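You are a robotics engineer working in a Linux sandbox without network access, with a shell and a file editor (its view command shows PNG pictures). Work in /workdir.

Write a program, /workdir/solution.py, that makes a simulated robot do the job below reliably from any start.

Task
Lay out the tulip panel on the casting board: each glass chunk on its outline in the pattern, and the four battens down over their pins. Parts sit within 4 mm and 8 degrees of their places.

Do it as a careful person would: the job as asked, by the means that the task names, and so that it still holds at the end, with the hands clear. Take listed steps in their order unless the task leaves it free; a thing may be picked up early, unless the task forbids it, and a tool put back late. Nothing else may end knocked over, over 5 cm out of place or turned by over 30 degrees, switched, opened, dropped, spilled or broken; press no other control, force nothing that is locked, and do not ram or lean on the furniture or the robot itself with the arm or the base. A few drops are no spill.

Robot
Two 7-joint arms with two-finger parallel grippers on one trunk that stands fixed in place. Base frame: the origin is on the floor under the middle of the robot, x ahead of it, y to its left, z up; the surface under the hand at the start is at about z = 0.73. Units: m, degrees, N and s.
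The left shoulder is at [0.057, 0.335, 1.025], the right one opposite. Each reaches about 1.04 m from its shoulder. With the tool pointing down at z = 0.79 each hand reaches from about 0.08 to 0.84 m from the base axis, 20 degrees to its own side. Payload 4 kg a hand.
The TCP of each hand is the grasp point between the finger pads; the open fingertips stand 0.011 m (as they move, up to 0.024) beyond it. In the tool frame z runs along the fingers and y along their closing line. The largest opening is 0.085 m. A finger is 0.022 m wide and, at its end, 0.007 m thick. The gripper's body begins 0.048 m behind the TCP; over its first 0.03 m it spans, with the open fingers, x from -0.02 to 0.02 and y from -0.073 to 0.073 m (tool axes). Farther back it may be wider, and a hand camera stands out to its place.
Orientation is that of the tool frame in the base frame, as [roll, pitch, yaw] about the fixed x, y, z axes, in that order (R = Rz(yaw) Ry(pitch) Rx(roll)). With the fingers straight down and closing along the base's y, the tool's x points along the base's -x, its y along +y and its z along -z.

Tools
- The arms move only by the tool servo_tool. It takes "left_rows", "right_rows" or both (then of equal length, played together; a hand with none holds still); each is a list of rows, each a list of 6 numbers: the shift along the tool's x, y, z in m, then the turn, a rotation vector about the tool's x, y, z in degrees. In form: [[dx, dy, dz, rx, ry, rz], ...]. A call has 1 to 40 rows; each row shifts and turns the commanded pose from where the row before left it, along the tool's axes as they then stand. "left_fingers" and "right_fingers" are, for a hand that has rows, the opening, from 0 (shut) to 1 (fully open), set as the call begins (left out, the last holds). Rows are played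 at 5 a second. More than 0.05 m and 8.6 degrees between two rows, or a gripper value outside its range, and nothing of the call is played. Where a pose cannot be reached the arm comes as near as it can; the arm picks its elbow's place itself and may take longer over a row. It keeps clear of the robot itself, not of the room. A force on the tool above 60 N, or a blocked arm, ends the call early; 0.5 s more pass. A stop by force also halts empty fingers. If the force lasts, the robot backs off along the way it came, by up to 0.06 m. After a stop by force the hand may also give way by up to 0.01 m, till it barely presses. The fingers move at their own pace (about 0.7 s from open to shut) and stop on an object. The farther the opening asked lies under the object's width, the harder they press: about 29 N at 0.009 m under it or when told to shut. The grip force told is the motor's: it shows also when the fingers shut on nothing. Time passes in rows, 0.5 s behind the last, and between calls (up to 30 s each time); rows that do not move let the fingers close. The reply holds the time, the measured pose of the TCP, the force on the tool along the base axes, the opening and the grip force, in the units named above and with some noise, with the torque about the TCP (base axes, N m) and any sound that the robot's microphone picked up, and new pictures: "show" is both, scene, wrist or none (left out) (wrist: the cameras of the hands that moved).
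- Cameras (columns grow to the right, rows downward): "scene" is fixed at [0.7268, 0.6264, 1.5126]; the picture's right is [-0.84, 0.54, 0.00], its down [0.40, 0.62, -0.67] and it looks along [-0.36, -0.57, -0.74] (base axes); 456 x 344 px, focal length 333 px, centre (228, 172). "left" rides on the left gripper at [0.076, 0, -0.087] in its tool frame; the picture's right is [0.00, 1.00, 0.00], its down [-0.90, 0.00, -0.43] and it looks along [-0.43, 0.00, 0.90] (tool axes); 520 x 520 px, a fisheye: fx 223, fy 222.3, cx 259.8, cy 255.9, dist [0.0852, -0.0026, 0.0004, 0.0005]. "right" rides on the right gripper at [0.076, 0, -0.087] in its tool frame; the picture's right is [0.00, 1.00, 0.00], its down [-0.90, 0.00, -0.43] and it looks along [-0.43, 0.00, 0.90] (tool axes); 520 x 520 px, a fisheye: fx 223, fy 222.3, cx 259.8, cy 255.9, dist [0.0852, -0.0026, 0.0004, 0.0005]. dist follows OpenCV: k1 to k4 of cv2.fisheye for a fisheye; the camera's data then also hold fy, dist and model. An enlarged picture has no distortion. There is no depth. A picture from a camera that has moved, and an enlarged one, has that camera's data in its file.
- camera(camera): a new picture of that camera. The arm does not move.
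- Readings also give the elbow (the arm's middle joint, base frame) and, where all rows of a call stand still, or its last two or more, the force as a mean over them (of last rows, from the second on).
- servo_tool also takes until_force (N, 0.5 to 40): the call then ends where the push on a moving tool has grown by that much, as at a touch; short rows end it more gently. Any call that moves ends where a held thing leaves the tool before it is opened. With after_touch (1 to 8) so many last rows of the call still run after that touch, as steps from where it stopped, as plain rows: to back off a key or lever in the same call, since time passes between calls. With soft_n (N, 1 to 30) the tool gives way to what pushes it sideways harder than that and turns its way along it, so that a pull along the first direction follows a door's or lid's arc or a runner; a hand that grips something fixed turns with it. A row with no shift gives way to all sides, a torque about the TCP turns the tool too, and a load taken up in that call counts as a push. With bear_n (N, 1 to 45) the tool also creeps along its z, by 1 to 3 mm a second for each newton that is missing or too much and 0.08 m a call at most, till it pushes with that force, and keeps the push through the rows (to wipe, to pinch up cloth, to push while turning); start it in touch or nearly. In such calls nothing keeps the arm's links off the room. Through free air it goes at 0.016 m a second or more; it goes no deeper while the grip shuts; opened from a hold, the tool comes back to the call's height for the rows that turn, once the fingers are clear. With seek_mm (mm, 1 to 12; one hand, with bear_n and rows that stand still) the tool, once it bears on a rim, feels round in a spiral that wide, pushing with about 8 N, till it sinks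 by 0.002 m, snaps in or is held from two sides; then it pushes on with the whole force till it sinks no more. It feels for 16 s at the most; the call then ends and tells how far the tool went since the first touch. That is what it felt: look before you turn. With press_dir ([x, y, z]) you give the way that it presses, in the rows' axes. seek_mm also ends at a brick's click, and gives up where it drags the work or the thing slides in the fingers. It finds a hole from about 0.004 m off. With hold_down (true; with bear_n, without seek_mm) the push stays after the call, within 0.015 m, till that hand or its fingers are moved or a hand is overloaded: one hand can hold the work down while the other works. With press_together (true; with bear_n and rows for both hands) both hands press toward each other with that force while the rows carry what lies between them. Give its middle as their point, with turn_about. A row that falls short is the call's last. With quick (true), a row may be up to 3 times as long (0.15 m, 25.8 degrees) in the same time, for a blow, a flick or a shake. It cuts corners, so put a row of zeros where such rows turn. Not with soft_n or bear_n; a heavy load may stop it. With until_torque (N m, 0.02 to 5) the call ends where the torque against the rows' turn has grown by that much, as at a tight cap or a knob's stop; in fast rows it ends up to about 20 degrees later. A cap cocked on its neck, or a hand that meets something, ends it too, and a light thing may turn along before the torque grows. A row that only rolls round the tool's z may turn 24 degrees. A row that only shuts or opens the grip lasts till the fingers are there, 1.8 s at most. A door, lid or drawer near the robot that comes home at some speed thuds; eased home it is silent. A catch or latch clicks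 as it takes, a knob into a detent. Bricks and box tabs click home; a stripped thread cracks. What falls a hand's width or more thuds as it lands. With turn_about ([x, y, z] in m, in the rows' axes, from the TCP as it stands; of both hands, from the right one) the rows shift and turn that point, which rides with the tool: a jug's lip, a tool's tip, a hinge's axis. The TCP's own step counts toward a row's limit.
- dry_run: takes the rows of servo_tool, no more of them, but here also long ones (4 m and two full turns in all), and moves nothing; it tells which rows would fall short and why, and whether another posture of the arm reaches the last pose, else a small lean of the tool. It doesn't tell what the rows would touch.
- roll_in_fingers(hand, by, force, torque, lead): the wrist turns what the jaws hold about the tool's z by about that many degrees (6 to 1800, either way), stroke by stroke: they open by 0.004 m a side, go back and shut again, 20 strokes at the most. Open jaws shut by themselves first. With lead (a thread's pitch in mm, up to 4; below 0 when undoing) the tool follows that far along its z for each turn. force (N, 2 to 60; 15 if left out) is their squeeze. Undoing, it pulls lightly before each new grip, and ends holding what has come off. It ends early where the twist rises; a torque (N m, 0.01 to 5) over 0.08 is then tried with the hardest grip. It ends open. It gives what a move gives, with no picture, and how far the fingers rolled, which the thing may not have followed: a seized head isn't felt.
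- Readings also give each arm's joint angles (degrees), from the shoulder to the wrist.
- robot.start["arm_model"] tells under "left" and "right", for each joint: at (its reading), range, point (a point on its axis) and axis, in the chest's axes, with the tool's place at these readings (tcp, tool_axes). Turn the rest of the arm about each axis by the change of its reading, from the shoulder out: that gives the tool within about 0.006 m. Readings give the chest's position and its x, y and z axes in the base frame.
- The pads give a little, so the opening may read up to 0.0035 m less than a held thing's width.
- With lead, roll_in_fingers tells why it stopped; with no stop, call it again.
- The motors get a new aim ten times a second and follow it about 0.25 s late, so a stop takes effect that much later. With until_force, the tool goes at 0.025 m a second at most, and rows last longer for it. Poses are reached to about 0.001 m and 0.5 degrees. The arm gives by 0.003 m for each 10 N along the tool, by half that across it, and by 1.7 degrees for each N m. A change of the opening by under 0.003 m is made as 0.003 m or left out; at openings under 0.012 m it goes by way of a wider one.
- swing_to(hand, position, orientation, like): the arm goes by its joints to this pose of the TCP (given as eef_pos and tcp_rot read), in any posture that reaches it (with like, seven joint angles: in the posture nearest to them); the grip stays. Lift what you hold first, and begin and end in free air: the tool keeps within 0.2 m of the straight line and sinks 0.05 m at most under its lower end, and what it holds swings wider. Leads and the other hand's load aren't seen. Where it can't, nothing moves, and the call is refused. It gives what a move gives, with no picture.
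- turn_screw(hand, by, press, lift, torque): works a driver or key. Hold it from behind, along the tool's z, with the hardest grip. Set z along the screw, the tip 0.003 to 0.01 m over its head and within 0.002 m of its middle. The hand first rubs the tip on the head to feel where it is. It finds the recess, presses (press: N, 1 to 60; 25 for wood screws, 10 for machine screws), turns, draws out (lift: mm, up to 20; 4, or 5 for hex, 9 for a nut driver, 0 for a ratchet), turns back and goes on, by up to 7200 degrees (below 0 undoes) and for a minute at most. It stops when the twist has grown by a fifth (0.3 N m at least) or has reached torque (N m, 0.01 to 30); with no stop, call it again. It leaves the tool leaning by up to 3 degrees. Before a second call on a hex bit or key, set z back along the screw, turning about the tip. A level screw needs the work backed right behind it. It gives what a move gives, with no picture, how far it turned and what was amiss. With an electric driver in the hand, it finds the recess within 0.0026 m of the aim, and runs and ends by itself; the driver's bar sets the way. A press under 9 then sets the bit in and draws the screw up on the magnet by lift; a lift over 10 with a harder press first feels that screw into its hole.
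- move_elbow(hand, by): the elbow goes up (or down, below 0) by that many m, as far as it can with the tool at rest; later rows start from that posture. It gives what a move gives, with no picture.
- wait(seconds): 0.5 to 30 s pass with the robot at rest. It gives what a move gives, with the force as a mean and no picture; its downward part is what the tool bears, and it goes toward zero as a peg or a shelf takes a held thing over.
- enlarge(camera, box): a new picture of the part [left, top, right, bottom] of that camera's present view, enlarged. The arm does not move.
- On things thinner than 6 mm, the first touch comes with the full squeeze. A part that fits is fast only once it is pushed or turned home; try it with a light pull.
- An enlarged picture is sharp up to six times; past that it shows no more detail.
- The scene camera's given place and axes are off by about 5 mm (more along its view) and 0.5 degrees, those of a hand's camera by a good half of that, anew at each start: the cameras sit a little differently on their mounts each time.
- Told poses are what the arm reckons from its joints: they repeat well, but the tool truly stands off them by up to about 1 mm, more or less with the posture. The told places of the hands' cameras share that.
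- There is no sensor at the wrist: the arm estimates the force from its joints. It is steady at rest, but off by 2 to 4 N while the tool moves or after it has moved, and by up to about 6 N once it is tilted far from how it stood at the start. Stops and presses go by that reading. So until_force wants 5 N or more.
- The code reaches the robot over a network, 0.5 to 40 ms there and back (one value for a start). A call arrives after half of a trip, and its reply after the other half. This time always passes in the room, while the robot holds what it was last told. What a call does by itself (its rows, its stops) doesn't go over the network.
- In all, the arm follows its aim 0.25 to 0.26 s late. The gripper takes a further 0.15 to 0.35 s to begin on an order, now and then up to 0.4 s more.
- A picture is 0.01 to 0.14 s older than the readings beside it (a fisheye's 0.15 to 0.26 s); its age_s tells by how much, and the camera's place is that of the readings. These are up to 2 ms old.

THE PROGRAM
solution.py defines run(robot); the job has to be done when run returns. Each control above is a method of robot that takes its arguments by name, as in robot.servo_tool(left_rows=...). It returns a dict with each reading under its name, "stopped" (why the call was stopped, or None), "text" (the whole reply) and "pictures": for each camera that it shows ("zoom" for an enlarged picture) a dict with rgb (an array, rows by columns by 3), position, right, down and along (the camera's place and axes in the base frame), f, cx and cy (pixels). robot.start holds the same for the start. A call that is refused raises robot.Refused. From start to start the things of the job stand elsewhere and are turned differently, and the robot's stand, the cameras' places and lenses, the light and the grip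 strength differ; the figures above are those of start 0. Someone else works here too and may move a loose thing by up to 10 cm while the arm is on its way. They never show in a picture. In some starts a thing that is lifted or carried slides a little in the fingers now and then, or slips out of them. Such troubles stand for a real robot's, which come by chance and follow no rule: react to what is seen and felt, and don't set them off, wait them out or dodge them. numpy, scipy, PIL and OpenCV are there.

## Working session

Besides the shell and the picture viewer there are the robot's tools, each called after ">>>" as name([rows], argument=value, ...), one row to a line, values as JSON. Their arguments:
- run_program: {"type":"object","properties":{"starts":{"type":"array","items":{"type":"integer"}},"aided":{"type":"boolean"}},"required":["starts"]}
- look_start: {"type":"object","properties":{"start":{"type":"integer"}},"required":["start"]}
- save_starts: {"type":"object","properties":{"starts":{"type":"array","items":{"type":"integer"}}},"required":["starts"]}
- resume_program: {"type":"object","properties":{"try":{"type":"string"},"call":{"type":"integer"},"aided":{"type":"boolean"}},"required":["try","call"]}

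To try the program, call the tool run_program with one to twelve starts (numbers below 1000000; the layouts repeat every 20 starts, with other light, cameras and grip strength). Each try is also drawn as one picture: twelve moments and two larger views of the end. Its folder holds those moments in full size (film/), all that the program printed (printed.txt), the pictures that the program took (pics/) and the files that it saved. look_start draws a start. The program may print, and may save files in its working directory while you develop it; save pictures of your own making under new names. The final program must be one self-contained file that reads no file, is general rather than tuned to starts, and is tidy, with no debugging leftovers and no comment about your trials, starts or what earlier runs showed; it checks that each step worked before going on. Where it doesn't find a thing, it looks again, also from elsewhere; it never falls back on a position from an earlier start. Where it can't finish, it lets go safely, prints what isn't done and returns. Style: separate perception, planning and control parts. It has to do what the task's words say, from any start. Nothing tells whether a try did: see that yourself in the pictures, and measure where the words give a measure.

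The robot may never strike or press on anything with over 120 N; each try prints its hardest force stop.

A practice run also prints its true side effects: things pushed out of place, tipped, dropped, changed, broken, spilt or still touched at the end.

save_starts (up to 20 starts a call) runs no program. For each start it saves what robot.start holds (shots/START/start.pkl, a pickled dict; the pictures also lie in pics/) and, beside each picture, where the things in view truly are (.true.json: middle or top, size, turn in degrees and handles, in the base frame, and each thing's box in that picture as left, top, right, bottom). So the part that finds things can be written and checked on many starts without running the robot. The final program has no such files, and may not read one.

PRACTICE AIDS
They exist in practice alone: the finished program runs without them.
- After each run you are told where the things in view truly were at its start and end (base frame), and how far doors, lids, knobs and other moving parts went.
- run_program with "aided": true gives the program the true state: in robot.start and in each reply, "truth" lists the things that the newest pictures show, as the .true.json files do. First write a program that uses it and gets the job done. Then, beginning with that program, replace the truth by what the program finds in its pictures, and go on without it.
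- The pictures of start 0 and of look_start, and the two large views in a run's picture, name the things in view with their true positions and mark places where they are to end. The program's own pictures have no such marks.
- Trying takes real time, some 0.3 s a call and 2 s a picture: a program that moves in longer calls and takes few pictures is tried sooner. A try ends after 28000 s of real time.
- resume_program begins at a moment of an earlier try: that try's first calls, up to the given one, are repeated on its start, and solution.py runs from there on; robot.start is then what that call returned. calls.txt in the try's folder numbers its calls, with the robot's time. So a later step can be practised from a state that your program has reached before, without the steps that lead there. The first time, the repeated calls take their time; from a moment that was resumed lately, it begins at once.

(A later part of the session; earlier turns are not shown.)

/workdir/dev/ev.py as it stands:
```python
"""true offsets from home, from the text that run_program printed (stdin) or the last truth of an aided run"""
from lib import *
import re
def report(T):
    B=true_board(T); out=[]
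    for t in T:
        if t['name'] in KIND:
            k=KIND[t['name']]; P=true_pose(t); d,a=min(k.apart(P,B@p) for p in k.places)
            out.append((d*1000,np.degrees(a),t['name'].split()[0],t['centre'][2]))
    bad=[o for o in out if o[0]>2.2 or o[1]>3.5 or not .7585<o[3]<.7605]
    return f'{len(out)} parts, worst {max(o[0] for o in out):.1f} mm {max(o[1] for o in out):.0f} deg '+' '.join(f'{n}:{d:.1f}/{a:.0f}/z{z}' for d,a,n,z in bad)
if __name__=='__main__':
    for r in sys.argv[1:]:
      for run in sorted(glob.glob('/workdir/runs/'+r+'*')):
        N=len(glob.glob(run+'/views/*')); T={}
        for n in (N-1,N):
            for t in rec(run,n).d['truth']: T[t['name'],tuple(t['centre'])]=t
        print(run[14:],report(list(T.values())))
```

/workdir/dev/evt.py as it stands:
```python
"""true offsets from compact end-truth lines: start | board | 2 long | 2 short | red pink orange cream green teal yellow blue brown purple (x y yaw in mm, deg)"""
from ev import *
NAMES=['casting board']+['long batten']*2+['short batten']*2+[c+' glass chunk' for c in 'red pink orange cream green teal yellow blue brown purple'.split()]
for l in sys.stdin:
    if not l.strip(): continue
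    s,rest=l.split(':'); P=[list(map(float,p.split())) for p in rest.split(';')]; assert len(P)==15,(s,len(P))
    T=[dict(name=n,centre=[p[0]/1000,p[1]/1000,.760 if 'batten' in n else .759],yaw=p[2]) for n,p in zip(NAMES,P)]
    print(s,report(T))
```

View /workdir/runs/037_start128/film.png

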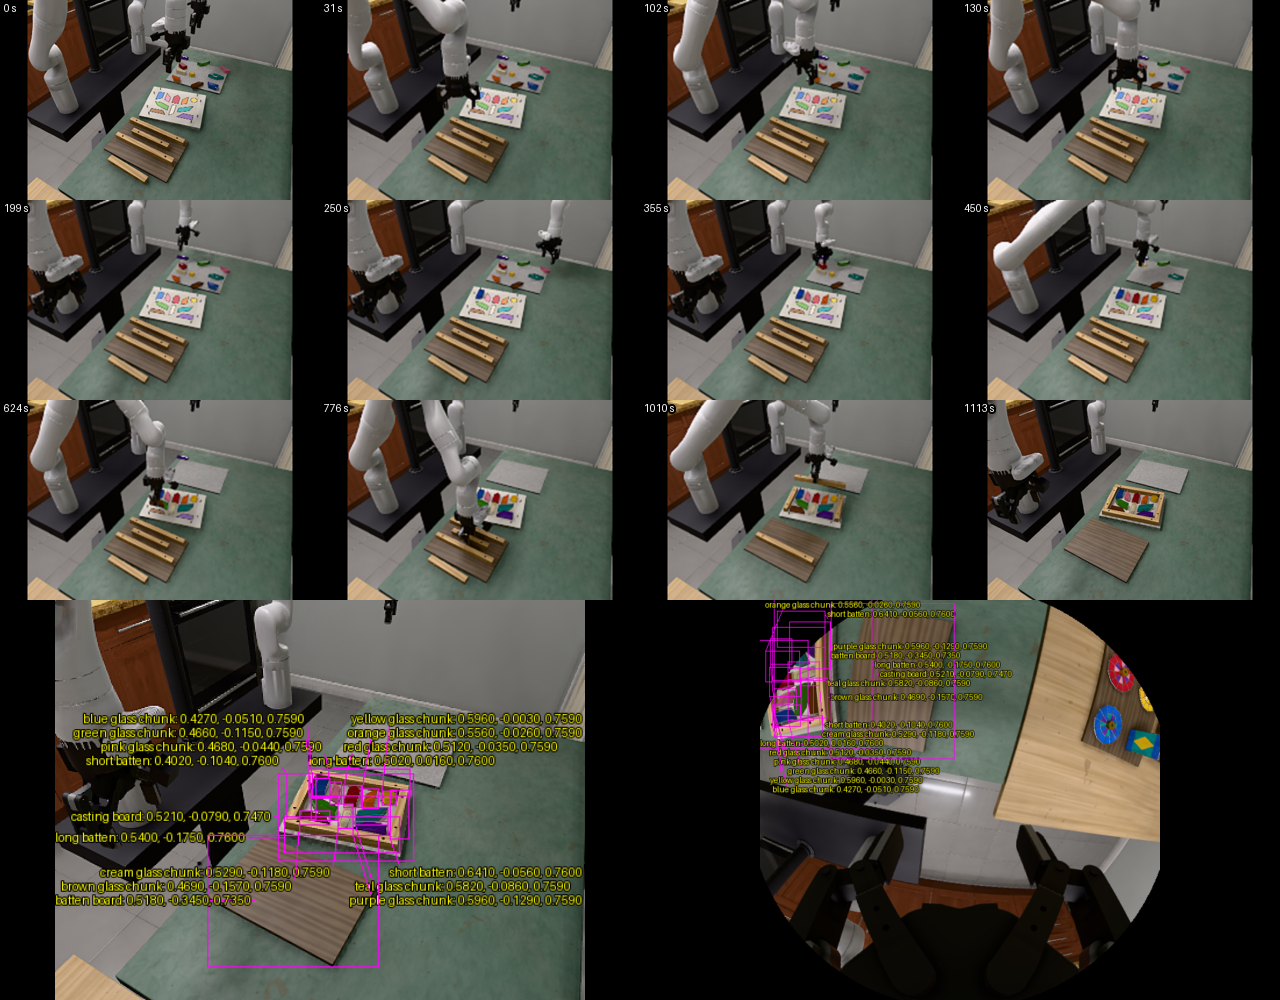

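>>> run_program(starts=[138,139,140,141,142,143,144,145,146,147])

```text
start 138: the program ran to its end; ended at 890 s after 329 calls; force stops 0; side effects: none; picture: runs/038_start138/film.png
truly, at the start (base frame, m): casting board middle [0.456, -0.059, 0.747], turned -163.0 degrees; long batten middle [0.482, -0.256, 0.752], turned 179.0 degrees; long batten middle [0.481, -0.356, 0.752], turned 179.0 degrees; short batten middle [0.482, -0.306, 0.752], turned 179.0 degrees; short batten middle [0.437, -0.425, 0.752], turned 23.0 degrees; red glass chunk middle [0.369, 0.278, 0.751], turned 83.0 degrees; pink glass chunk middle [0.622, 0.345, 0.751], turned 21.0 degrees; orange glass chunk middle [0.372, 0.149, 0.751], turned -79.0 degrees; cream glass chunk middle [0.37, 0.214, 0.751], turned -96.0 degrees; green glass chunk middle [0.469, 0.37, 0.751], turned 89.0 degrees; teal glass chunk middle [0.58, 0.25, 0.751], turned -34.0 degrees; yellow glass chunk middle [0.467, 0.218, 0.751], turned 27.0 degrees; blue glass chunk middle [0.582, 0.153, 0.751], turned -98.0 degrees; brown glass chunk middle [0.477, 0.151, 0.751], turned -173.0 degrees; purple glass chunk middle [0.316, 0.394, 0.746], turned -135.0 degrees; felt board middle [0.475, 0.247, 0.735], turned -89.0 degrees
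truly, at the end (base frame, m): casting board middle [0.456, -0.059, 0.747], turned -163.0 degrees; long batten middle [0.485, -0.152, 0.76], turned -163.0 degrees; long batten middle [0.429, 0.034, 0.76], turned -163.0 degrees; short batten middle [0.34, -0.094, 0.76], turned 107.0 degrees; short batten middle [0.573, -0.024, 0.76], turned 107.0 degrees; red glass chunk middle [0.469, -0.102, 0.759], turned -163.0 degrees; pink glass chunk middle [0.512, -0.09, 0.759], turned -165.0 degrees; orange glass chunk middle [0.427, -0.115, 0.759], turned -164.0 degrees; cream glass chunk middle [0.445, -0.02, 0.759], turned -163.0 degrees; green glass chunk middle [0.509, -0.018, 0.759], turned -163.0 degrees; teal glass chunk middle [0.395, -0.058, 0.759], turned -164.0 degrees; yellow glass chunk middle [0.389, -0.141, 0.759], turned 17.0 degrees; blue glass chunk middle [0.553, -0.079, 0.759], turned -164.0 degrees; brown glass chunk middle [0.5, 0.024, 0.759], turned -164.0 degrees; purple glass chunk middle [0.376, -0.016, 0.759], turned -163.0 degrees; batten board middle [0.481, -0.331, 0.735], turned -91.0 degrees
The panel is laid out.

start 139: the program ran to its end; ended at 850 s after 319 calls; force stops 0; side effects: none; picture: runs/038_start139/film.png
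truly, at the start (base frame, m): casting board middle [0.494, -0.054, 0.747], turned 4.0 degrees; long batten middle [0.408, -0.222, 0.742], turned 176.0 degrees; long batten middle [0.468, -0.372, 0.752], turned -177.0 degrees; short batten middle [0.445, -0.321, 0.752], turned 6.0 degrees; short batten middle [0.536, -0.409, 0.752], turned 1.0 degrees; red glass chunk middle [0.362, 0.276, 0.751], turned 83.0 degrees; pink glass chunk middle [0.615, 0.353, 0.751], turned -165.0 degrees; orange glass chunk middle [0.365, 0.147, 0.751], turned -79.0 degrees; cream glass chunk middle [0.364, 0.211, 0.751], turned -96.0 degrees; green glass chunk middle [0.473, 0.365, 0.751], turned -59.0 degrees; teal glass chunk middle [0.556, 0.23, 0.751], turned 3.0 degrees; yellow glass chunk middle [0.486, 0.252, 0.751], turned 135.0 degrees; blue glass chunk middle [0.575, 0.151, 0.751], turned -98.0 degrees; brown glass chunk middle [0.434, 0.141, 0.751], turned -107.0 degrees; purple glass chunk middle [0.343, 0.363, 0.751], turned 178.0 degrees; felt board middle [0.468, 0.245, 0.735], turned -89.0 degrees
truly, at the end (base frame, m): casting board middle [0.494, -0.054, 0.747], turned 4.0 degrees; long batten middle [0.5, -0.151, 0.76], turned -176.0 degrees; long batten middle [0.488, 0.043, 0.76], turned -176.0 degrees; short batten middle [0.616, -0.045, 0.76], turned 94.0 degrees; short batten middle [0.373, -0.062, 0.76], turned -86.0 degrees; red glass chunk middle [0.491, -0.009, 0.759], turned 4.0 degrees; pink glass chunk middle [0.449, -0.011, 0.759], turned 3.0 degrees; orange glass chunk middle [0.536, -0.006, 0.759], turned 4.0 degrees; cream glass chunk middle [0.497, -0.093, 0.759], turned 4.0 degrees; green glass chunk middle [0.436, -0.082, 0.759], turned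 4.0 degrees; teal glass chunk middle [0.554, -0.067, 0.759], turned 4.0 degrees; yellow glass chunk middle [0.579, 0.012, 0.759], turned 140.0 degrees; blue glass chunk middle [0.405, -0.013, 0.759], turned 4.0 degrees; brown glass chunk middle [0.435, -0.124, 0.759], turned 3.0 degrees; purple glass chunk middle [0.564, -0.114, 0.759], turned 3.0 degrees; batten board middle [0.467, -0.347, 0.735], turned -87.0 degrees
The panel is laid out.

start 140: the program ran to its end; ended at 972 s after 365 calls; force stops 0; side effects: none; picture: runs/038_start140/film.png
truly, at the start (base frame, m): casting board middle [0.429, -0.07, 0.747], turned -94.0 degrees; long batten middle [0.427, -0.271, 0.752], turned 178.0 degrees; long batten middle [0.424, -0.371, 0.752], turned 178.0 degrees; short batten middle [0.425, -0.321, 0.752], turned 178.0 degrees; short batten middle [0.436, -0.44, 0.752], turned -3.0 degrees; red glass chunk middle [0.317, 0.274, 0.751], turned 83.0 degrees; pink glass chunk middle [0.587, 0.384, 0.746], turned -127.0 degrees; orange glass chunk middle [0.318, 0.145, 0.751], turned -79.0 degrees; cream glass chunk middle [0.317, 0.21, 0.751], turned -96.0 degrees; green glass chunk middle [0.416, 0.28, 0.751], turned 37.0 degrees; teal glass chunk middle [0.527, 0.245, 0.751], turned -34.0 degrees; yellow glass chunk middle [0.446, 0.195, 0.751], turned -83.0 degrees; blue glass chunk middle [0.528, 0.148, 0.751], turned -98.0 degrees; brown glass chunk middle [0.389, 0.174, 0.751], turned 90.0 degrees; purple glass chunk middle [0.321, 0.39, 0.748], turned -116.0 degrees; felt board middle [0.422, 0.243, 0.735], turned -89.0 degrees
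truly, at the end (base frame, m): casting board middle [0.429, -0.07, 0.747], turned -94.0 degrees; long batten middle [0.525, -0.076, 0.76], turned -94.0 degrees; long batten middle [0.331, -0.063, 0.76], turned -94.0 degrees; short batten middle [0.42, -0.192, 0.76], turned 176.0 degrees; short batten middle [0.437, 0.052, 0.76], turned -4.0 degrees; red glass chunk middle [0.473, -0.073, 0.759], turned -95.0 degrees; pink glass chunk middle [0.478, -0.029, 0.759], turned -95.0 degrees; orange glass chunk middle [0.469, -0.117, 0.759], turned -94.0 degrees; cream glass chunk middle [0.388, -0.066, 0.759], turned -94.0 degrees; green glass chunk middle [0.409, -0.007, 0.759], turned -95.0 degrees; teal glass chunk middle [0.407, -0.129, 0.759], turned -94.0 degrees; yellow glass chunk middle [0.481, -0.161, 0.759], turned -94.0 degrees; blue glass chunk middle [0.481, 0.013, 0.759], turned -94.0 degrees; brown glass chunk middle [0.368, 0.0, 0.759], turned -95.0 degrees; purple glass chunk middle [0.361, -0.129, 0.759], turned -94.0 degrees; batten board middle [0.424, -0.346, 0.735], turned -92.0 degrees
The panel is laid out.

start 141: the program ran to its end; ended at 906 s after 346 calls; force stops 0; side effects: none; picture: runs/038_start141/film.png
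truly, at the start (base frame, m): casting board middle [0.491, -0.003, 0.747], turned -89.0 degrees; long batten middle [0.488, -0.212, 0.752], turned -178.0 degrees; long batten middle [0.492, -0.312, 0.752], turned -178.0 degrees; short batten middle [0.397, -0.266, 0.752], turned 11.0 degrees; short batten middle [0.487, -0.38, 0.752], turned -164.0 degrees; red glass chunk middle [0.378, 0.328, 0.751], turned 82.0 degrees; pink glass chunk middle [0.579, 0.382, 0.751], turned 120.0 degrees; orange glass chunk middle [0.378, 0.199, 0.751], turned -80.0 degrees; cream glass chunk middle [0.439, 0.25, 0.751], turned 91.0 degrees; green glass chunk middle [0.468, 0.393, 0.751], turned 72.0 degrees; teal glass chunk middle [0.569, 0.273, 0.751], turned -165.0 degrees; yellow glass chunk middle [0.483, 0.295, 0.751], turned -78.0 degrees; blue glass chunk middle [0.588, 0.199, 0.751], turned -99.0 degrees; brown glass chunk middle [0.483, 0.199, 0.751], turned -174.0 degrees; purple glass chunk middle [0.378, 0.392, 0.751], turned 5.0 degrees; felt board middle [0.483, 0.295, 0.735], turned -90.0 degrees
truly, at the end (base frame, m): casting board middle [0.491, -0.003, 0.747], turned -89.0 degrees; long batten middle [0.394, -0.006, 0.76], turned -89.0 degrees; long batten middle [0.589, -0.002, 0.76], turned -89.0 degrees; short batten middle [0.489, 0.119, 0.76], turned 1.0 degrees; short batten middle [0.494, -0.126, 0.76], turned -180.0 degrees; red glass chunk middle [0.536, -0.002, 0.759], turned -89.0 degrees; pink glass chunk middle [0.537, 0.041, 0.759], turned -89.0 degrees; orange glass chunk middle [0.537, -0.046, 0.759], turned -89.0 degrees; cream glass chunk middle [0.451, -0.006, 0.759], turned -89.0 degrees; green glass chunk middle [0.467, 0.058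, 0.759], turned -89.0 degrees; teal glass chunk middle [0.475, -0.062, 0.759], turned -89.0 degrees; yellow glass chunk middle [0.554, -0.089, 0.759], turned -89.0 degrees; blue glass chunk middle [0.536, 0.085, 0.759], turned -89.0 degrees; brown glass chunk middle [0.424, 0.06, 0.759], turned -88.0 degrees; purple glass chunk middle [0.43, -0.069, 0.759], turned -89.0 degrees; felt board middle [0.483, 0.295, 0.735], turned -90.0 degrees
The panel is laid out.

start 142: the program ran to its end; ended at 969 s after 359 calls; force stops 0; side effects: none; picture: runs/038_start142/film.png
truly, at the start (base frame, m): casting board middle [0.494, -0.063, 0.747], turned -84.0 degrees; long batten middle [0.514, -0.271, 0.752], turned -179.0 degrees; long batten middle [0.516, -0.371, 0.752], turned -179.0 degrees; short batten middle [0.515, -0.321, 0.752], turned -179.0 degrees; short batten middle [0.539, -0.456, 0.75], turned -162.0 degrees; red glass chunk middle [0.356, 0.282, 0.751], turned 83.0 degrees; pink glass chunk middle [0.59, 0.385, 0.751], turned 75.0 degrees; orange glass chunk middle [0.376, 0.148, 0.751], turned 111.0 degrees; cream glass chunk middle [0.357, 0.218, 0.751], turned -96.0 degrees; green glass chunk middle [0.445, 0.345, 0.751], turned -82.0 degrees; teal glass chunk middle [0.556, 0.272, 0.751], turned 132.0 degrees; yellow glass chunk middle [0.47, 0.207, 0.751], turned 178.0 degrees; blue glass chunk middle [0.554, 0.146, 0.751], turned -163.0 degrees; brown glass chunk middle [0.463, 0.155, 0.751], turned -173.0 degrees; purple glass chunk middle [0.361, 0.382, 0.751], turned -79.0 degrees; felt board middle [0.462, 0.251, 0.735], turned -89.0 degrees
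truly, at the end (base frame, m): casting board middle [0.494, -0.063, 0.747], turned -84.0 degrees; long batten middle [0.397, -0.073, 0.76], turned -83.0 degrees; long batten middle [0.59, -0.053, 0.76], turned 96.0 degrees; short batten middle [0.507, -0.185, 0.76], turned -174.0 degrees; short batten middle [0.481, 0.058, 0.76], turned -174.0 degrees; red glass chunk middle [0.539, -0.058, 0.759], turned -84.0 degrees; pink glass chunk middle [0.534, -0.014, 0.759], turned -84.0 degrees; orange glass chunk middle [0.544, -0.102, 0.759], turned -83.0 degrees; cream glass chunk middle [0.453, -0.066, 0.759], turned -83.0 degrees; green glass chunk middle [0.465, -0.005, 0.759], turned -84.0 degrees; teal glass chunk middle [0.483, -0.122, 0.759], turned -83.0 degrees; yellow glass chunk middle [0.563, -0.143, 0.759], turned -173.0 degrees; blue glass chunk middle [0.531, 0.03, 0.759], turned -83.0 degrees; brown glass chunk middle [0.42, -0.006, 0.759], turned -83.0 degrees; purple glass chunk middle [0.438, -0.135, 0.759], turned -83.0 degrees; batten board middle [0.515, -0.346, 0.735], turned -89.0 degrees
Trouble: the pink chunk slipped out of the fingers.
Trouble: the long batten slipped out of the fingers.
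The panel is laid out.

start 143: the program ran to its end; ended at 986 s after 357 calls; force stops 0; side effects: none; picture: runs/038_start143/film.png
truly, at the start (base frame, m): casting board middle [0.408, 0.029, 0.747], turned -177.0 degrees; long batten middle [0.423, -0.171, 0.752], turned 171.0 degrees; long batten middle [0.407, -0.269, 0.752], turned 171.0 degrees; short batten middle [0.415, -0.22, 0.752], turned 171.0 degrees; short batten middle [0.399, -0.319, 0.752], turned 171.0 degrees; red glass chunk middle [0.278, 0.378, 0.751], turned 82.0 degrees; pink glass chunk middle [0.476, 0.511, 0.743], turned 173.0 degrees; orange glass chunk middle [0.287, 0.253, 0.751], turned 125.0 degrees; cream glass chunk middle [0.278, 0.313, 0.751], turned -97.0 degrees; green glass chunk middle [0.374, 0.438, 0.751], turned 17.0 degrees; teal glass chunk middle [0.488, 0.345, 0.751], turned -35.0 degrees; yellow glass chunk middle [0.398, 0.354, 0.751], turned 17.0 degrees; blue glass chunk middle [0.488, 0.249, 0.751], turned -99.0 degrees; brown glass chunk middle [0.402, 0.273, 0.751], turned -121.0 degrees; purple glass chunk middle [0.281, 0.474, 0.751], turned -55.0 degrees; felt board middle [0.383, 0.345, 0.735], turned -90.0 degrees
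truly, at the end (base frame, m): casting board middle [0.408, 0.029, 0.747], turned -177.0 degrees; long batten middle [0.404, 0.126, 0.76], turned -177.0 degrees; long batten middle [0.413, -0.068, 0.76], turned -177.0 degrees; short batten middle [0.286, 0.023, 0.76], turned -87.0 degrees; short batten middle [0.53, 0.035, 0.76], turned 93.0 degrees; red glass chunk middle [0.41, -0.015, 0.759], turned -177.0 degrees; pink glass chunk middle [0.454, -0.012, 0.759], turned -177.0 degrees; orange glass chunk middle [0.366, -0.016, 0.759], turned -178.0 degrees; cream glass chunk middle [0.406, 0.071, 0.759], turned -177.0 degrees; green glass chunk middle [0.468, 0.055, 0.759], turned -177.0 degrees; teal glass chunk middle [0.348, 0.044, 0.759], turned -177.0 degrees; yellow glass chunk middle [0.323, -0.035, 0.759], turned 3.0 degrees; blue glass chunk middle [0.497, -0.013, 0.759], turned -177.0 degrees; brown glass chunk middle [0.47, 0.099, 0.759], turned -177.0 degrees; purple glass chunk middle [0.34, 0.089, 0.759], turned -177.0 degrees; felt board middle [0.383, 0.345, 0.735], turned -90.0 degrees
Trouble: the left hand can't get there.
The panel is laid out.

start 144: the program ran to its end; ended at 985 s after 356 calls; force stops 0; side effects: none; picture: runs/038_start144/film.png
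truly, at the start (base frame, m): casting board middle [0.451, -0.12, 0.747], turned -95.0 degrees; long batten middle [0.487, -0.318, 0.752], turned -179.0 degrees; long batten middle [0.503, -0.445, 0.752], turned -180.0 degrees; short batten middle [0.489, -0.368, 0.752], turned -179.0 degrees; short batten middle [0.441, -0.522, 0.74], turned 10.0 degrees; red glass chunk middle [0.378, 0.228, 0.751], turned 82.0 degrees; pink glass chunk middle [0.651, 0.285, 0.749], turned -142.0 degrees; orange glass chunk middle [0.377, 0.078, 0.751], turned 104.0 degrees; cream glass chunk middle [0.378, 0.163, 0.751], turned -97.0 degrees; green glass chunk middle [0.541, 0.322, 0.751], turned -48.0 degrees; teal glass chunk middle [0.566, 0.176, 0.751], turned 178.0 degrees; yellow glass chunk middle [0.483, 0.195, 0.751], turned -78.0 degrees; blue glass chunk middle [0.588, 0.099, 0.751], turned -99.0 degrees; brown glass chunk middle [0.471, 0.117, 0.751], turned 43.0 degrees; purple glass chunk middle [0.326, 0.315, 0.751], turned 47.0 degrees; felt board middle [0.483, 0.195, 0.735], turned -90.0 degrees
truly, at the end (base frame, m): casting board middle [0.451, -0.12, 0.747], turned -95.0 degrees; long batten middle [0.355, -0.111, 0.76], turned -95.0 degrees; long batten middle [0.549, -0.129, 0.76], turned -95.0 degrees; short batten middle [0.441, -0.242, 0.76], turned 175.0 degrees; short batten middle [0.463, 0.001, 0.76], turned 175.0 degrees; red glass chunk middle [0.497, -0.124, 0.759], turned -96.0 degrees; pink glass chunk middle [0.501, -0.08, 0.759], turned -95.0 degrees; orange glass chunk middle [0.493, -0.167, 0.759], turned -95.0 degrees; cream glass chunk middle [0.412, -0.115, 0.759], turned -95.0 degrees; green glass chunk middle [0.434, -0.056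, 0.759], turned -95.0 degrees; teal glass chunk middle [0.429, -0.176, 0.759], turned -95.0 degrees; yellow glass chunk middle [0.502, -0.213, 0.759], turned -95.0 degrees; blue glass chunk middle [0.506, -0.037, 0.759], turned -95.0 degrees; brown glass chunk middle [0.393, -0.048, 0.759], turned -96.0 degrees; purple glass chunk middle [0.383, -0.179, 0.759], turned -95.0 degrees; batten board middle [0.489, -0.393, 0.735], turned -89.0 degrees
The panel is laid out.

start 145: the program ran to its end; ended at 1084 s after 409 calls; force stops 0; side effects: none; picture: runs/038_start145/film.png
truly, at the start (base frame, m): casting board middle [0.425, -0.089, 0.747], turned -172.0 degrees; long batten middle [0.433, -0.27, 0.752], turned -180.0 degrees; long batten middle [0.433, -0.37, 0.752], turned -180.0 degrees; short batten middle [0.433, -0.32, 0.752], turned -180.0 degrees; short batten middle [0.506, -0.458, 0.749], turned 16.0 degrees; red glass chunk middle [0.33, 0.264, 0.751], turned -61.0 degrees; pink glass chunk middle [0.548, 0.371, 0.751], turned -109.0 degrees; orange glass chunk middle [0.399, 0.089, 0.741], turned -92.0 degrees; cream glass chunk middle [0.36, 0.204, 0.751], turned -81.0 degrees; green glass chunk middle [0.388, 0.336, 0.751], turned 178.0 degrees; teal glass chunk middle [0.51, 0.229, 0.751], turned -28.0 degrees; yellow glass chunk middle [0.433, 0.245, 0.751], turned -78.0 degrees; blue glass chunk middle [0.538, 0.149, 0.751], turned -99.0 degrees; brown glass chunk middle [0.433, 0.149, 0.751], turned -174.0 degrees; purple glass chunk middle [0.303, 0.399, 0.744], turned 174.0 degrees; felt board middle [0.433, 0.245, 0.735], turned -90.0 degrees
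truly, at the end (base frame, m): casting board middle [0.425, -0.089, 0.747], turned -172.0 degrees; long batten middle [0.413, 0.006, 0.76], turned -172.0 degrees; long batten middle [0.438, -0.185, 0.76], turned -173.0 degrees; short batten middle [0.305, -0.106, 0.76], turned 98.0 degrees; short batten middle [0.545, -0.074, 0.76], turned 98.0 degrees; red glass chunk middle [0.432, -0.135, 0.759], turned -172.0 degrees; pink glass chunk middle [0.475, -0.129, 0.759], turned -172.0 degrees; orange glass chunk middle [0.387, -0.14, 0.759], turned -173.0 degrees; cream glass chunk middle [0.42, -0.05, 0.759], turned -172.0 degrees; green glass chunk middle [0.483, -0.057, 0.759], turned -172.0 degrees; teal glass chunk middle [0.364, -0.08, 0.759], turned -173.0 degrees; yellow glass chunk middle [0.346, -0.161, 0.759], turned -83.0 degrees; blue glass chunk middle [0.518, -0.124, 0.759], turned -172.0 degrees; brown glass chunk middle [0.48, -0.015, 0.759], turned -172.0 degrees; purple glass chunk middle [0.35, -0.034, 0.759], turned -172.0 degrees; batten board middle [0.433, -0.345, 0.735], turned -90.0 degrees
The panel is laid out.

start 146: the program ran to its end; ended at 945 s after 363 calls; force stops 0; side effects: none; picture: runs/038_start146/film.png
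truly, at the start (base frame, m): casting board middle [0.49, -0.017, 0.747], turned -91.0 degrees; long batten middle [0.49, -0.209, 0.752], turned -180.0 degrees; long batten middle [0.52, -0.318, 0.752], turned -3.0 degrees; short batten middle [0.49, -0.259, 0.752], turned -180.0 degrees; short batten middle [0.442, -0.412, 0.742], turned 179.0 degrees; red glass chunk middle [0.378, 0.327, 0.751], turned 82.0 degrees; pink glass chunk middle [0.575, 0.415, 0.751], turned -173.0 degrees; orange glass chunk middle [0.378, 0.198, 0.751], turned -80.0 degrees; cream glass chunk middle [0.416, 0.249, 0.751], turned -86.0 degrees; green glass chunk middle [0.473, 0.403, 0.751], turned 35.0 degrees; teal glass chunk middle [0.575, 0.263, 0.751], turned -89.0 degrees; yellow glass chunk middle [0.494, 0.271, 0.751], turned 139.0 degrees; blue glass chunk middle [0.602, 0.177, 0.751], turned 73.0 degrees; brown glass chunk middle [0.483, 0.198, 0.751], turned -174.0 degrees; purple glass chunk middle [0.342, 0.444, 0.746], turned -28.0 degrees; felt board middle [0.483, 0.295, 0.735], turned -90.0 degrees
truly, at the end (base frame, m): casting board middle [0.49, -0.017, 0.747], turned -91.0 degrees; long batten middle [0.393, -0.014, 0.76], turned -91.0 degrees; long batten middle [0.587, -0.019, 0.76], turned -91.0 degrees; short batten middle [0.487, -0.139, 0.76], turned 179.0 degrees; short batten middle [0.493, 0.105, 0.76], turned 179.0 degrees; red glass chunk middle [0.537, -0.018, 0.759], turned -92.0 degrees; pink glass chunk middle [0.536, 0.027, 0.759], turned -91.0 degrees; orange glass chunk middle [0.534, -0.062, 0.759], turned -91.0 degrees; cream glass chunk middle [0.45, -0.017, 0.759], turned -91.0 degrees; green glass chunk middle [0.467, 0.046, 0.759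], turned -91.0 degrees; teal glass chunk middle [0.471, -0.075, 0.759], turned -91.0 degrees; yellow glass chunk middle [0.549, -0.107, 0.759], turned 134.0 degrees; blue glass chunk middle [0.537, 0.069, 0.759], turned -91.0 degrees; brown glass chunk middle [0.425, 0.048, 0.759], turned -91.0 degrees; purple glass chunk middle [0.425, -0.079, 0.759], turned -91.0 degrees; felt board middle [0.483, 0.295, 0.735], turned -90.0 degrees
The panel is laid out.

start 147: the program ran to its end; ended at 988 s after 360 calls; force stops 0; side effects: none; picture: runs/038_start147/film.png
truly, at the start (base frame, m): casting board middle [0.535, -0.162, 0.747], turned -91.0 degrees; long batten middle [0.584, -0.361, 0.752], turned 180.0 degrees; long batten middle [0.583, -0.461, 0.752], turned 180.0 degrees; short batten middle [0.583, -0.411, 0.752], turned 180.0 degrees; short batten middle [0.583, -0.511, 0.752], turned 180.0 degrees; red glass chunk middle [0.43, 0.123, 0.751], turned -122.0 degrees; pink glass chunk middle [0.643, 0.262, 0.751], turned 34.0 degrees; orange glass chunk middle [0.445, 0.031, 0.751], turned 15.0 degrees; cream glass chunk middle [0.537, 0.175, 0.751], turned 88.0 degrees; green glass chunk middle [0.547, 0.263, 0.751], turned -24.0 degrees; teal glass chunk middle [0.645, 0.164, 0.751], turned 60.0 degrees; yellow glass chunk middle [0.537, 0.117, 0.751], turned 83.0 degrees; blue glass chunk middle [0.627, 0.032, 0.751], turned -45.0 degrees; brown glass chunk middle [0.533, 0.049, 0.751], turned -174.0 degrees; purple glass chunk middle [0.364, 0.257, 0.748], turned -68.0 degrees; batten board middle [0.583, -0.436, 0.735], turned -90.0 degrees
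truly, at the end (base frame, m): casting board middle [0.535, -0.162, 0.747], turned -91.0 degrees; long batten middle [0.438, -0.161, 0.76], turned -91.0 degrees; long batten middle [0.632, -0.163, 0.76], turned -90.0 degrees; short batten middle [0.534, -0.285, 0.76], turned 179.0 degrees; short batten middle [0.536, -0.041, 0.76], turned 180.0 degrees; red glass chunk middle [0.58, -0.162, 0.759], turned -91.0 degrees; pink glass chunk middle [0.579, -0.118, 0.759], turned -90.0 degrees; orange glass chunk middle [0.58, -0.208, 0.759], turned -91.0 degrees; cream glass chunk middle [0.495, -0.162, 0.759], turned -90.0 degrees; green glass chunk middle [0.511, -0.102, 0.759], turned -91.0 degrees; teal glass chunk middle [0.518, -0.222, 0.759], turned -91.0 degrees; yellow glass chunk middle [0.594, -0.25, 0.759], turned 89.0 degrees; blue glass chunk middle [0.582, -0.077, 0.759], turned -91.0 degrees; brown glass chunk middle [0.469, -0.097, 0.759], turned -91.0 degrees; purple glass chunk middle [0.471, -0.226, 0.759], turned -91.0 degrees; batten board middle [0.583, -0.436, 0.735], turned -90.0 degrees
Trouble: the right hand did not get hold of the blue chunk.
The panel is laid out.
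```

```bash
cd /workdir/dev && cat > t038.txt <<'E'
138: 456 -59 -163;485 -152 -163;429 34 -163;340 -94 107;573 -24 107;469 -102 -163;512 -90 -165;427 -115 -164;445 -20 -163;509 -18 -163;395 -58 -164;389 -141 17;553 -79 -164;500 24 -164;376 -16 -163
139: 494 -54 4;500 -151 -176;488 43 -176;616 -45 94;373 -62 -86;491 -9 4;449 -11 3;536 -6 4;497 -93 4;436 -82 4;554 -67 4;579 12 140;405 -13 4;435 -124 3;564 -114 3
140: 429 -70 -94;525 -76 -94;331 -63 -94;420 -192 176;437 52 -4;473 -73 -95;478 -29 -95;469 -117 -94;388 -66 -94;409 -7 -95;407 -129 -94;481 -161 -94;481 13 -94;368 0 -95;361 -129 -94
141: 491 -3 -89;394 -6 -89;589 -2 -89;489 119 1;494 -126 -180;536 -2 -89;537 41 -89;537 -46 -89;451 -6 -89;467 58 -89;475 -62 -89;554 -89 -89;536 85 -89;424 60 -88;430 -69 -89
142: 494 -63 -84;397 -73 -83;590 -53 96;507 -185 -174;481 58 -174;539 -58 -84;534 -14 -84;544 -102 -83;453 -66 -83;465 -5 -84;483 -122 -83;563 -143 -173;531 30 -83;420 -6 -83;438 -135 -83
143: 408 29 -177;404 126 -177;413 -68 -177;286 23 -87;530 35 93;410 -15 -177;454 -12 -177;366 -16 -178;406 71 -177;468 55 -177;348 44 -177;323 -35 3;497 -13 -177;470 99 -177;340 89 -177
144: 451 -120 -95;355 -111 -95;549 -129 -95;441 -242 175;463 1 175;497 -124 -96;501 -80 -95;493 -167 -95;412 -115 -95;434 -56 -95;429 -176 -95;502 -213 -95;506 -37 -95;393 -48 -96;383 -179 -95
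145: 425 -89 -172;413 6 -172;438 -185 -173;305 -106 98;545 -74 98;432 -135 -172;475 -129 -172;387 -140 -173;420 -50 -172;483 -57 -172;364 -80 -173;346 -161 -83;518 -124 -172;480 -15 -172;350 -34 -172
146: 490 -17 -91;393 -14 -91;587 -19 -91;487 -139 179;493 105 179;537 -18 -92;536 27 -91;534 -62 -91;450 -17 -91;467 46 -91;471 -75 -91;549 -107 134;537 69 -91;425 48 -91;425 -79 -91
147: 535 -162 -91;438 -161 -91;632 -163 -90;534 -285 179;536 -41 180;580 -162 -91;579 -118 -90;580 -208 -91;495 -162 -90;511 -102 -91;518 -222 -91;594 -250 89;582 -77 -91;469 -97 -91;471 -226 -91
E
python evt.py < t038.txt; cmp ../solution.py final_v6.py && echo same; cat ../runs/03[78]_*/printed.txt | sort | uniq -c; ls ../runs/038_start143 ../runs/038_start143/film; head -5 ../runs/038_start143/calls.txt | cut -c1-300
```

```text
138 14 parts, worst 1.5 mm 2 deg 
139 14 parts, worst 2.3 mm 1 deg pink:2.3/1/z0.759
140 14 parts, worst 2.0 mm 1 deg 
141 14 parts, worst 2.3 mm 1 deg cream:2.3/0/z0.759
142 14 parts, worst 1.8 mm 1 deg 
143 14 parts, worst 2.3 mm 1 deg orange:2.3/1/z0.759
144 14 parts, worst 3.0 mm 1 deg brown:3.0/1/z0.759
145 14 parts, worst 2.1 mm 1 deg 
146 14 parts, worst 2.0 mm 1 deg 
147 14 parts, worst 2.7 mm 1 deg teal:2.7/0/z0.759
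same
     20 The panel is laid out.
      1 Trouble: the green chunk slipped out of the fingers.
      1 Trouble: the left hand can't get there.
      1 Trouble: the left hand did not get hold of the pink chunk.
      2 Trouble: the long batten slipped out of the fingers.
      1 Trouble: the orange chunk slipped out of the fingers.
      1 Trouble: the pink chunk slipped out of the fingers.
      1 Trouble: the right hand did not get hold of the blue chunk.
../runs/038_start143:
calls.txt
film
film.png
pics
printed.txt
solution.py

../runs/038_start143/film:
00_0s.png
01_37s.png
02_87s.png
03_154s.png
04_198s.png
05_250s.png
06_332s.png
07_420s.png
08_533s.png
09_659s.png
10_824s.png
11_986s.png
1 11.8 s servo_tool
2 13.8 s servo_tool
3 13.9 s enlarge
4 17.1 s servo_tool
5 17.2 s enlarge
```

View /workdir/runs/038_start143/film.png

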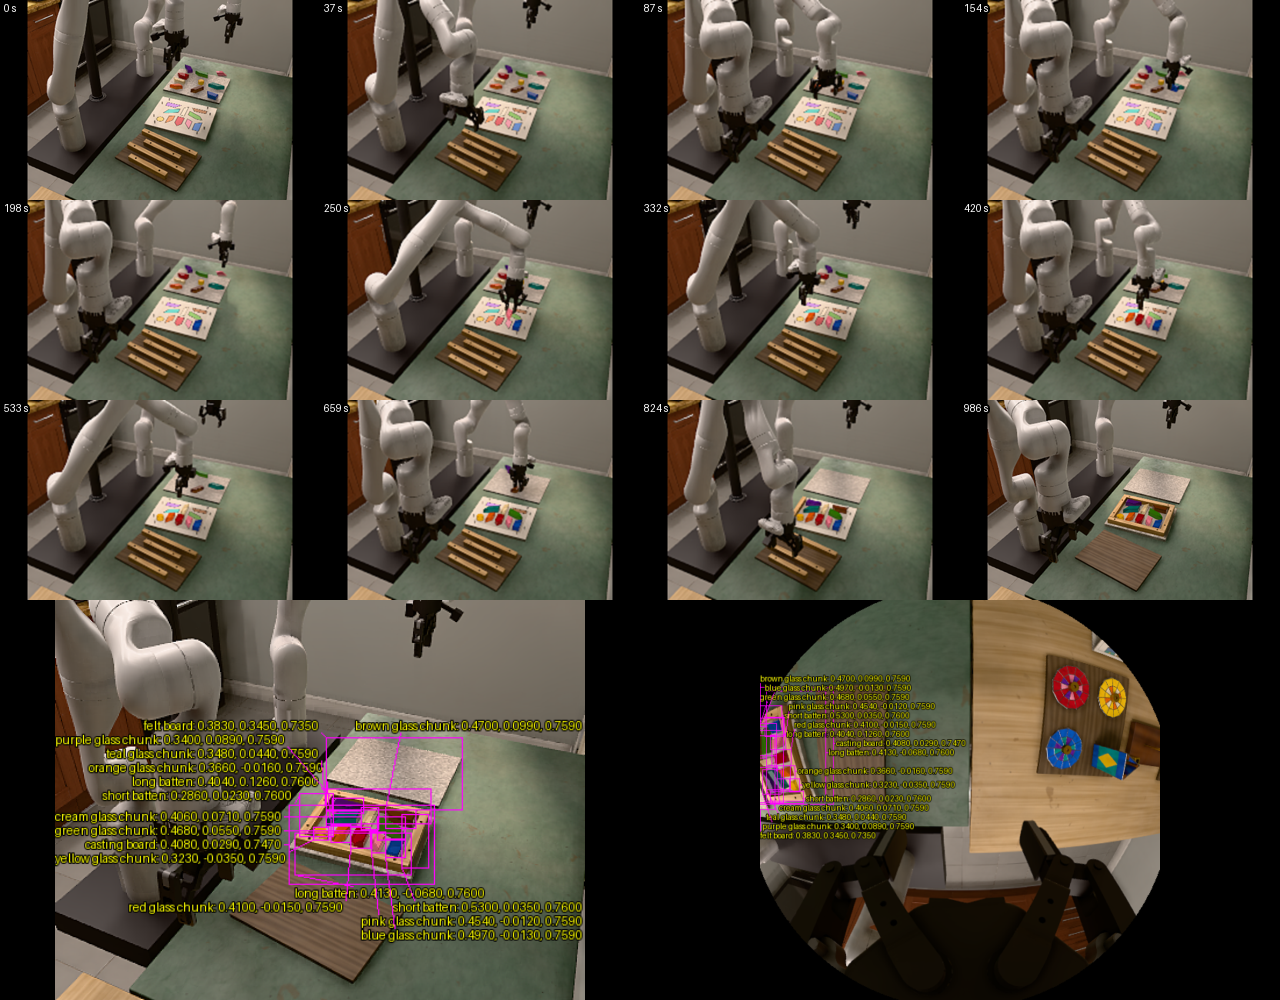

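View /workdir/runs/038_start142/film.png

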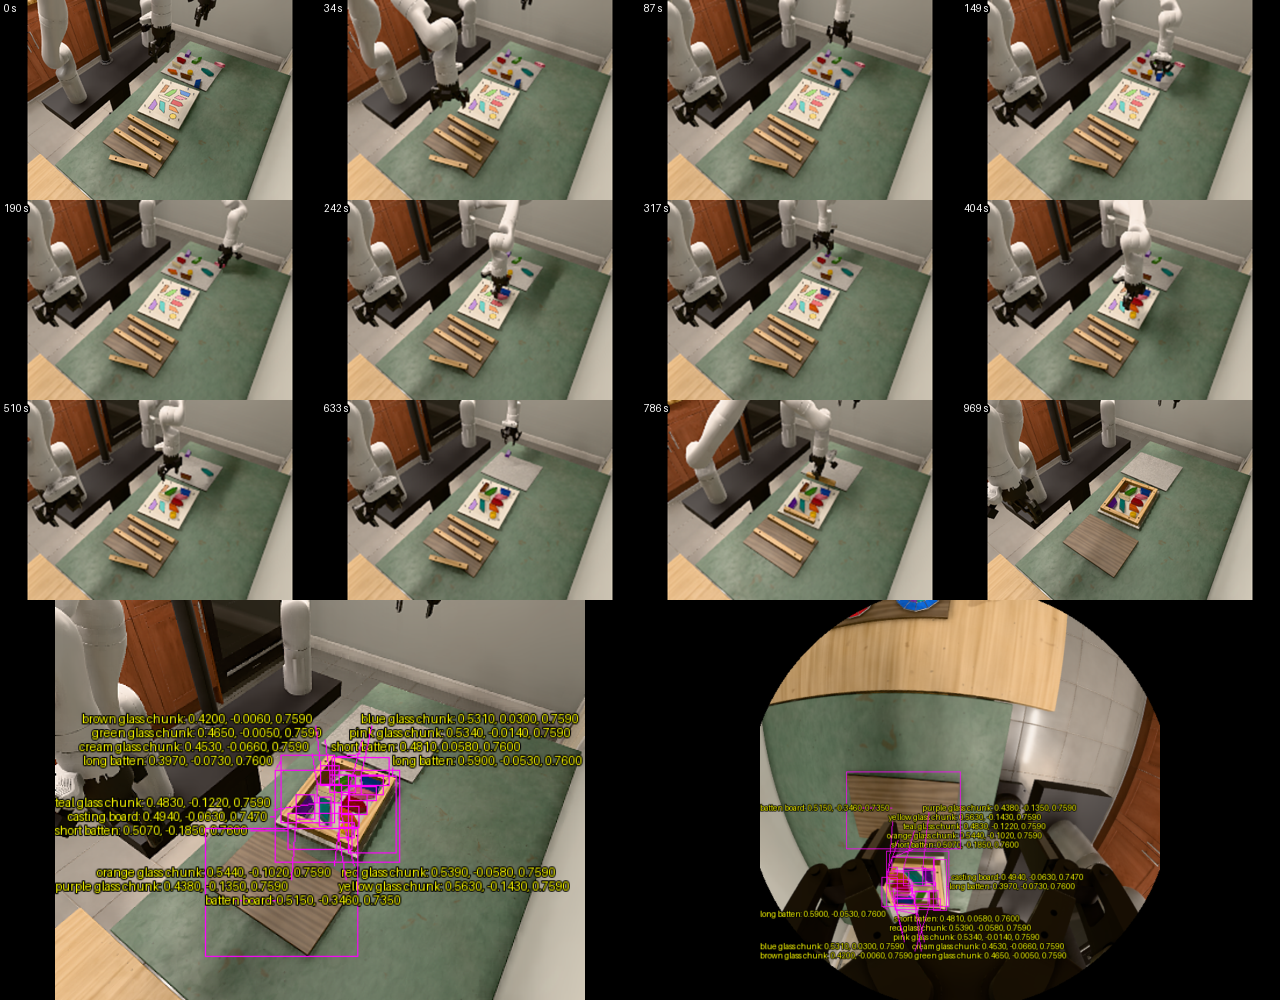

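```bash
cd /workdir && grep -n -v -E "servo_tool$|enlarge$|camera$" runs/038_start143/calls.txt | head -30; cmp runs/038_start143/solution.py solution.py && echo "tried file = final file"; rm -rf __pycache__; head -8 solution.py; grep -n "^import\|^from" solution.py
```

```text
123:123 385.3 s swing_to
163:163 492.3 s swing_to
tried file = final file
"""Lay out the tulip panel: ten glass chunks on their outlines, then four battens over their pins.

The file has five parts: the shapes of the job, perception, planning, control, and the job itself.
Lengths are in metres and angles in radians unless a name says otherwise. A pose is a 4 x 4 matrix;
most helpers also take stacks of poses or points.
"""
from contextlib import contextmanager, suppress
from dataclasses import dataclass, field, replace
7:from contextlib import contextmanager, suppress
8:from dataclasses import dataclass, field, replace
9:from functools import cache, partial
10:from itertools import accumulate, combinations, islice, permutations, product
11:from typing import NamedTuple
13:import cv2
14:import numpy as np
15:from scipy.optimize import least_squares
16:from scipy.spatial.transform import Rotation
```

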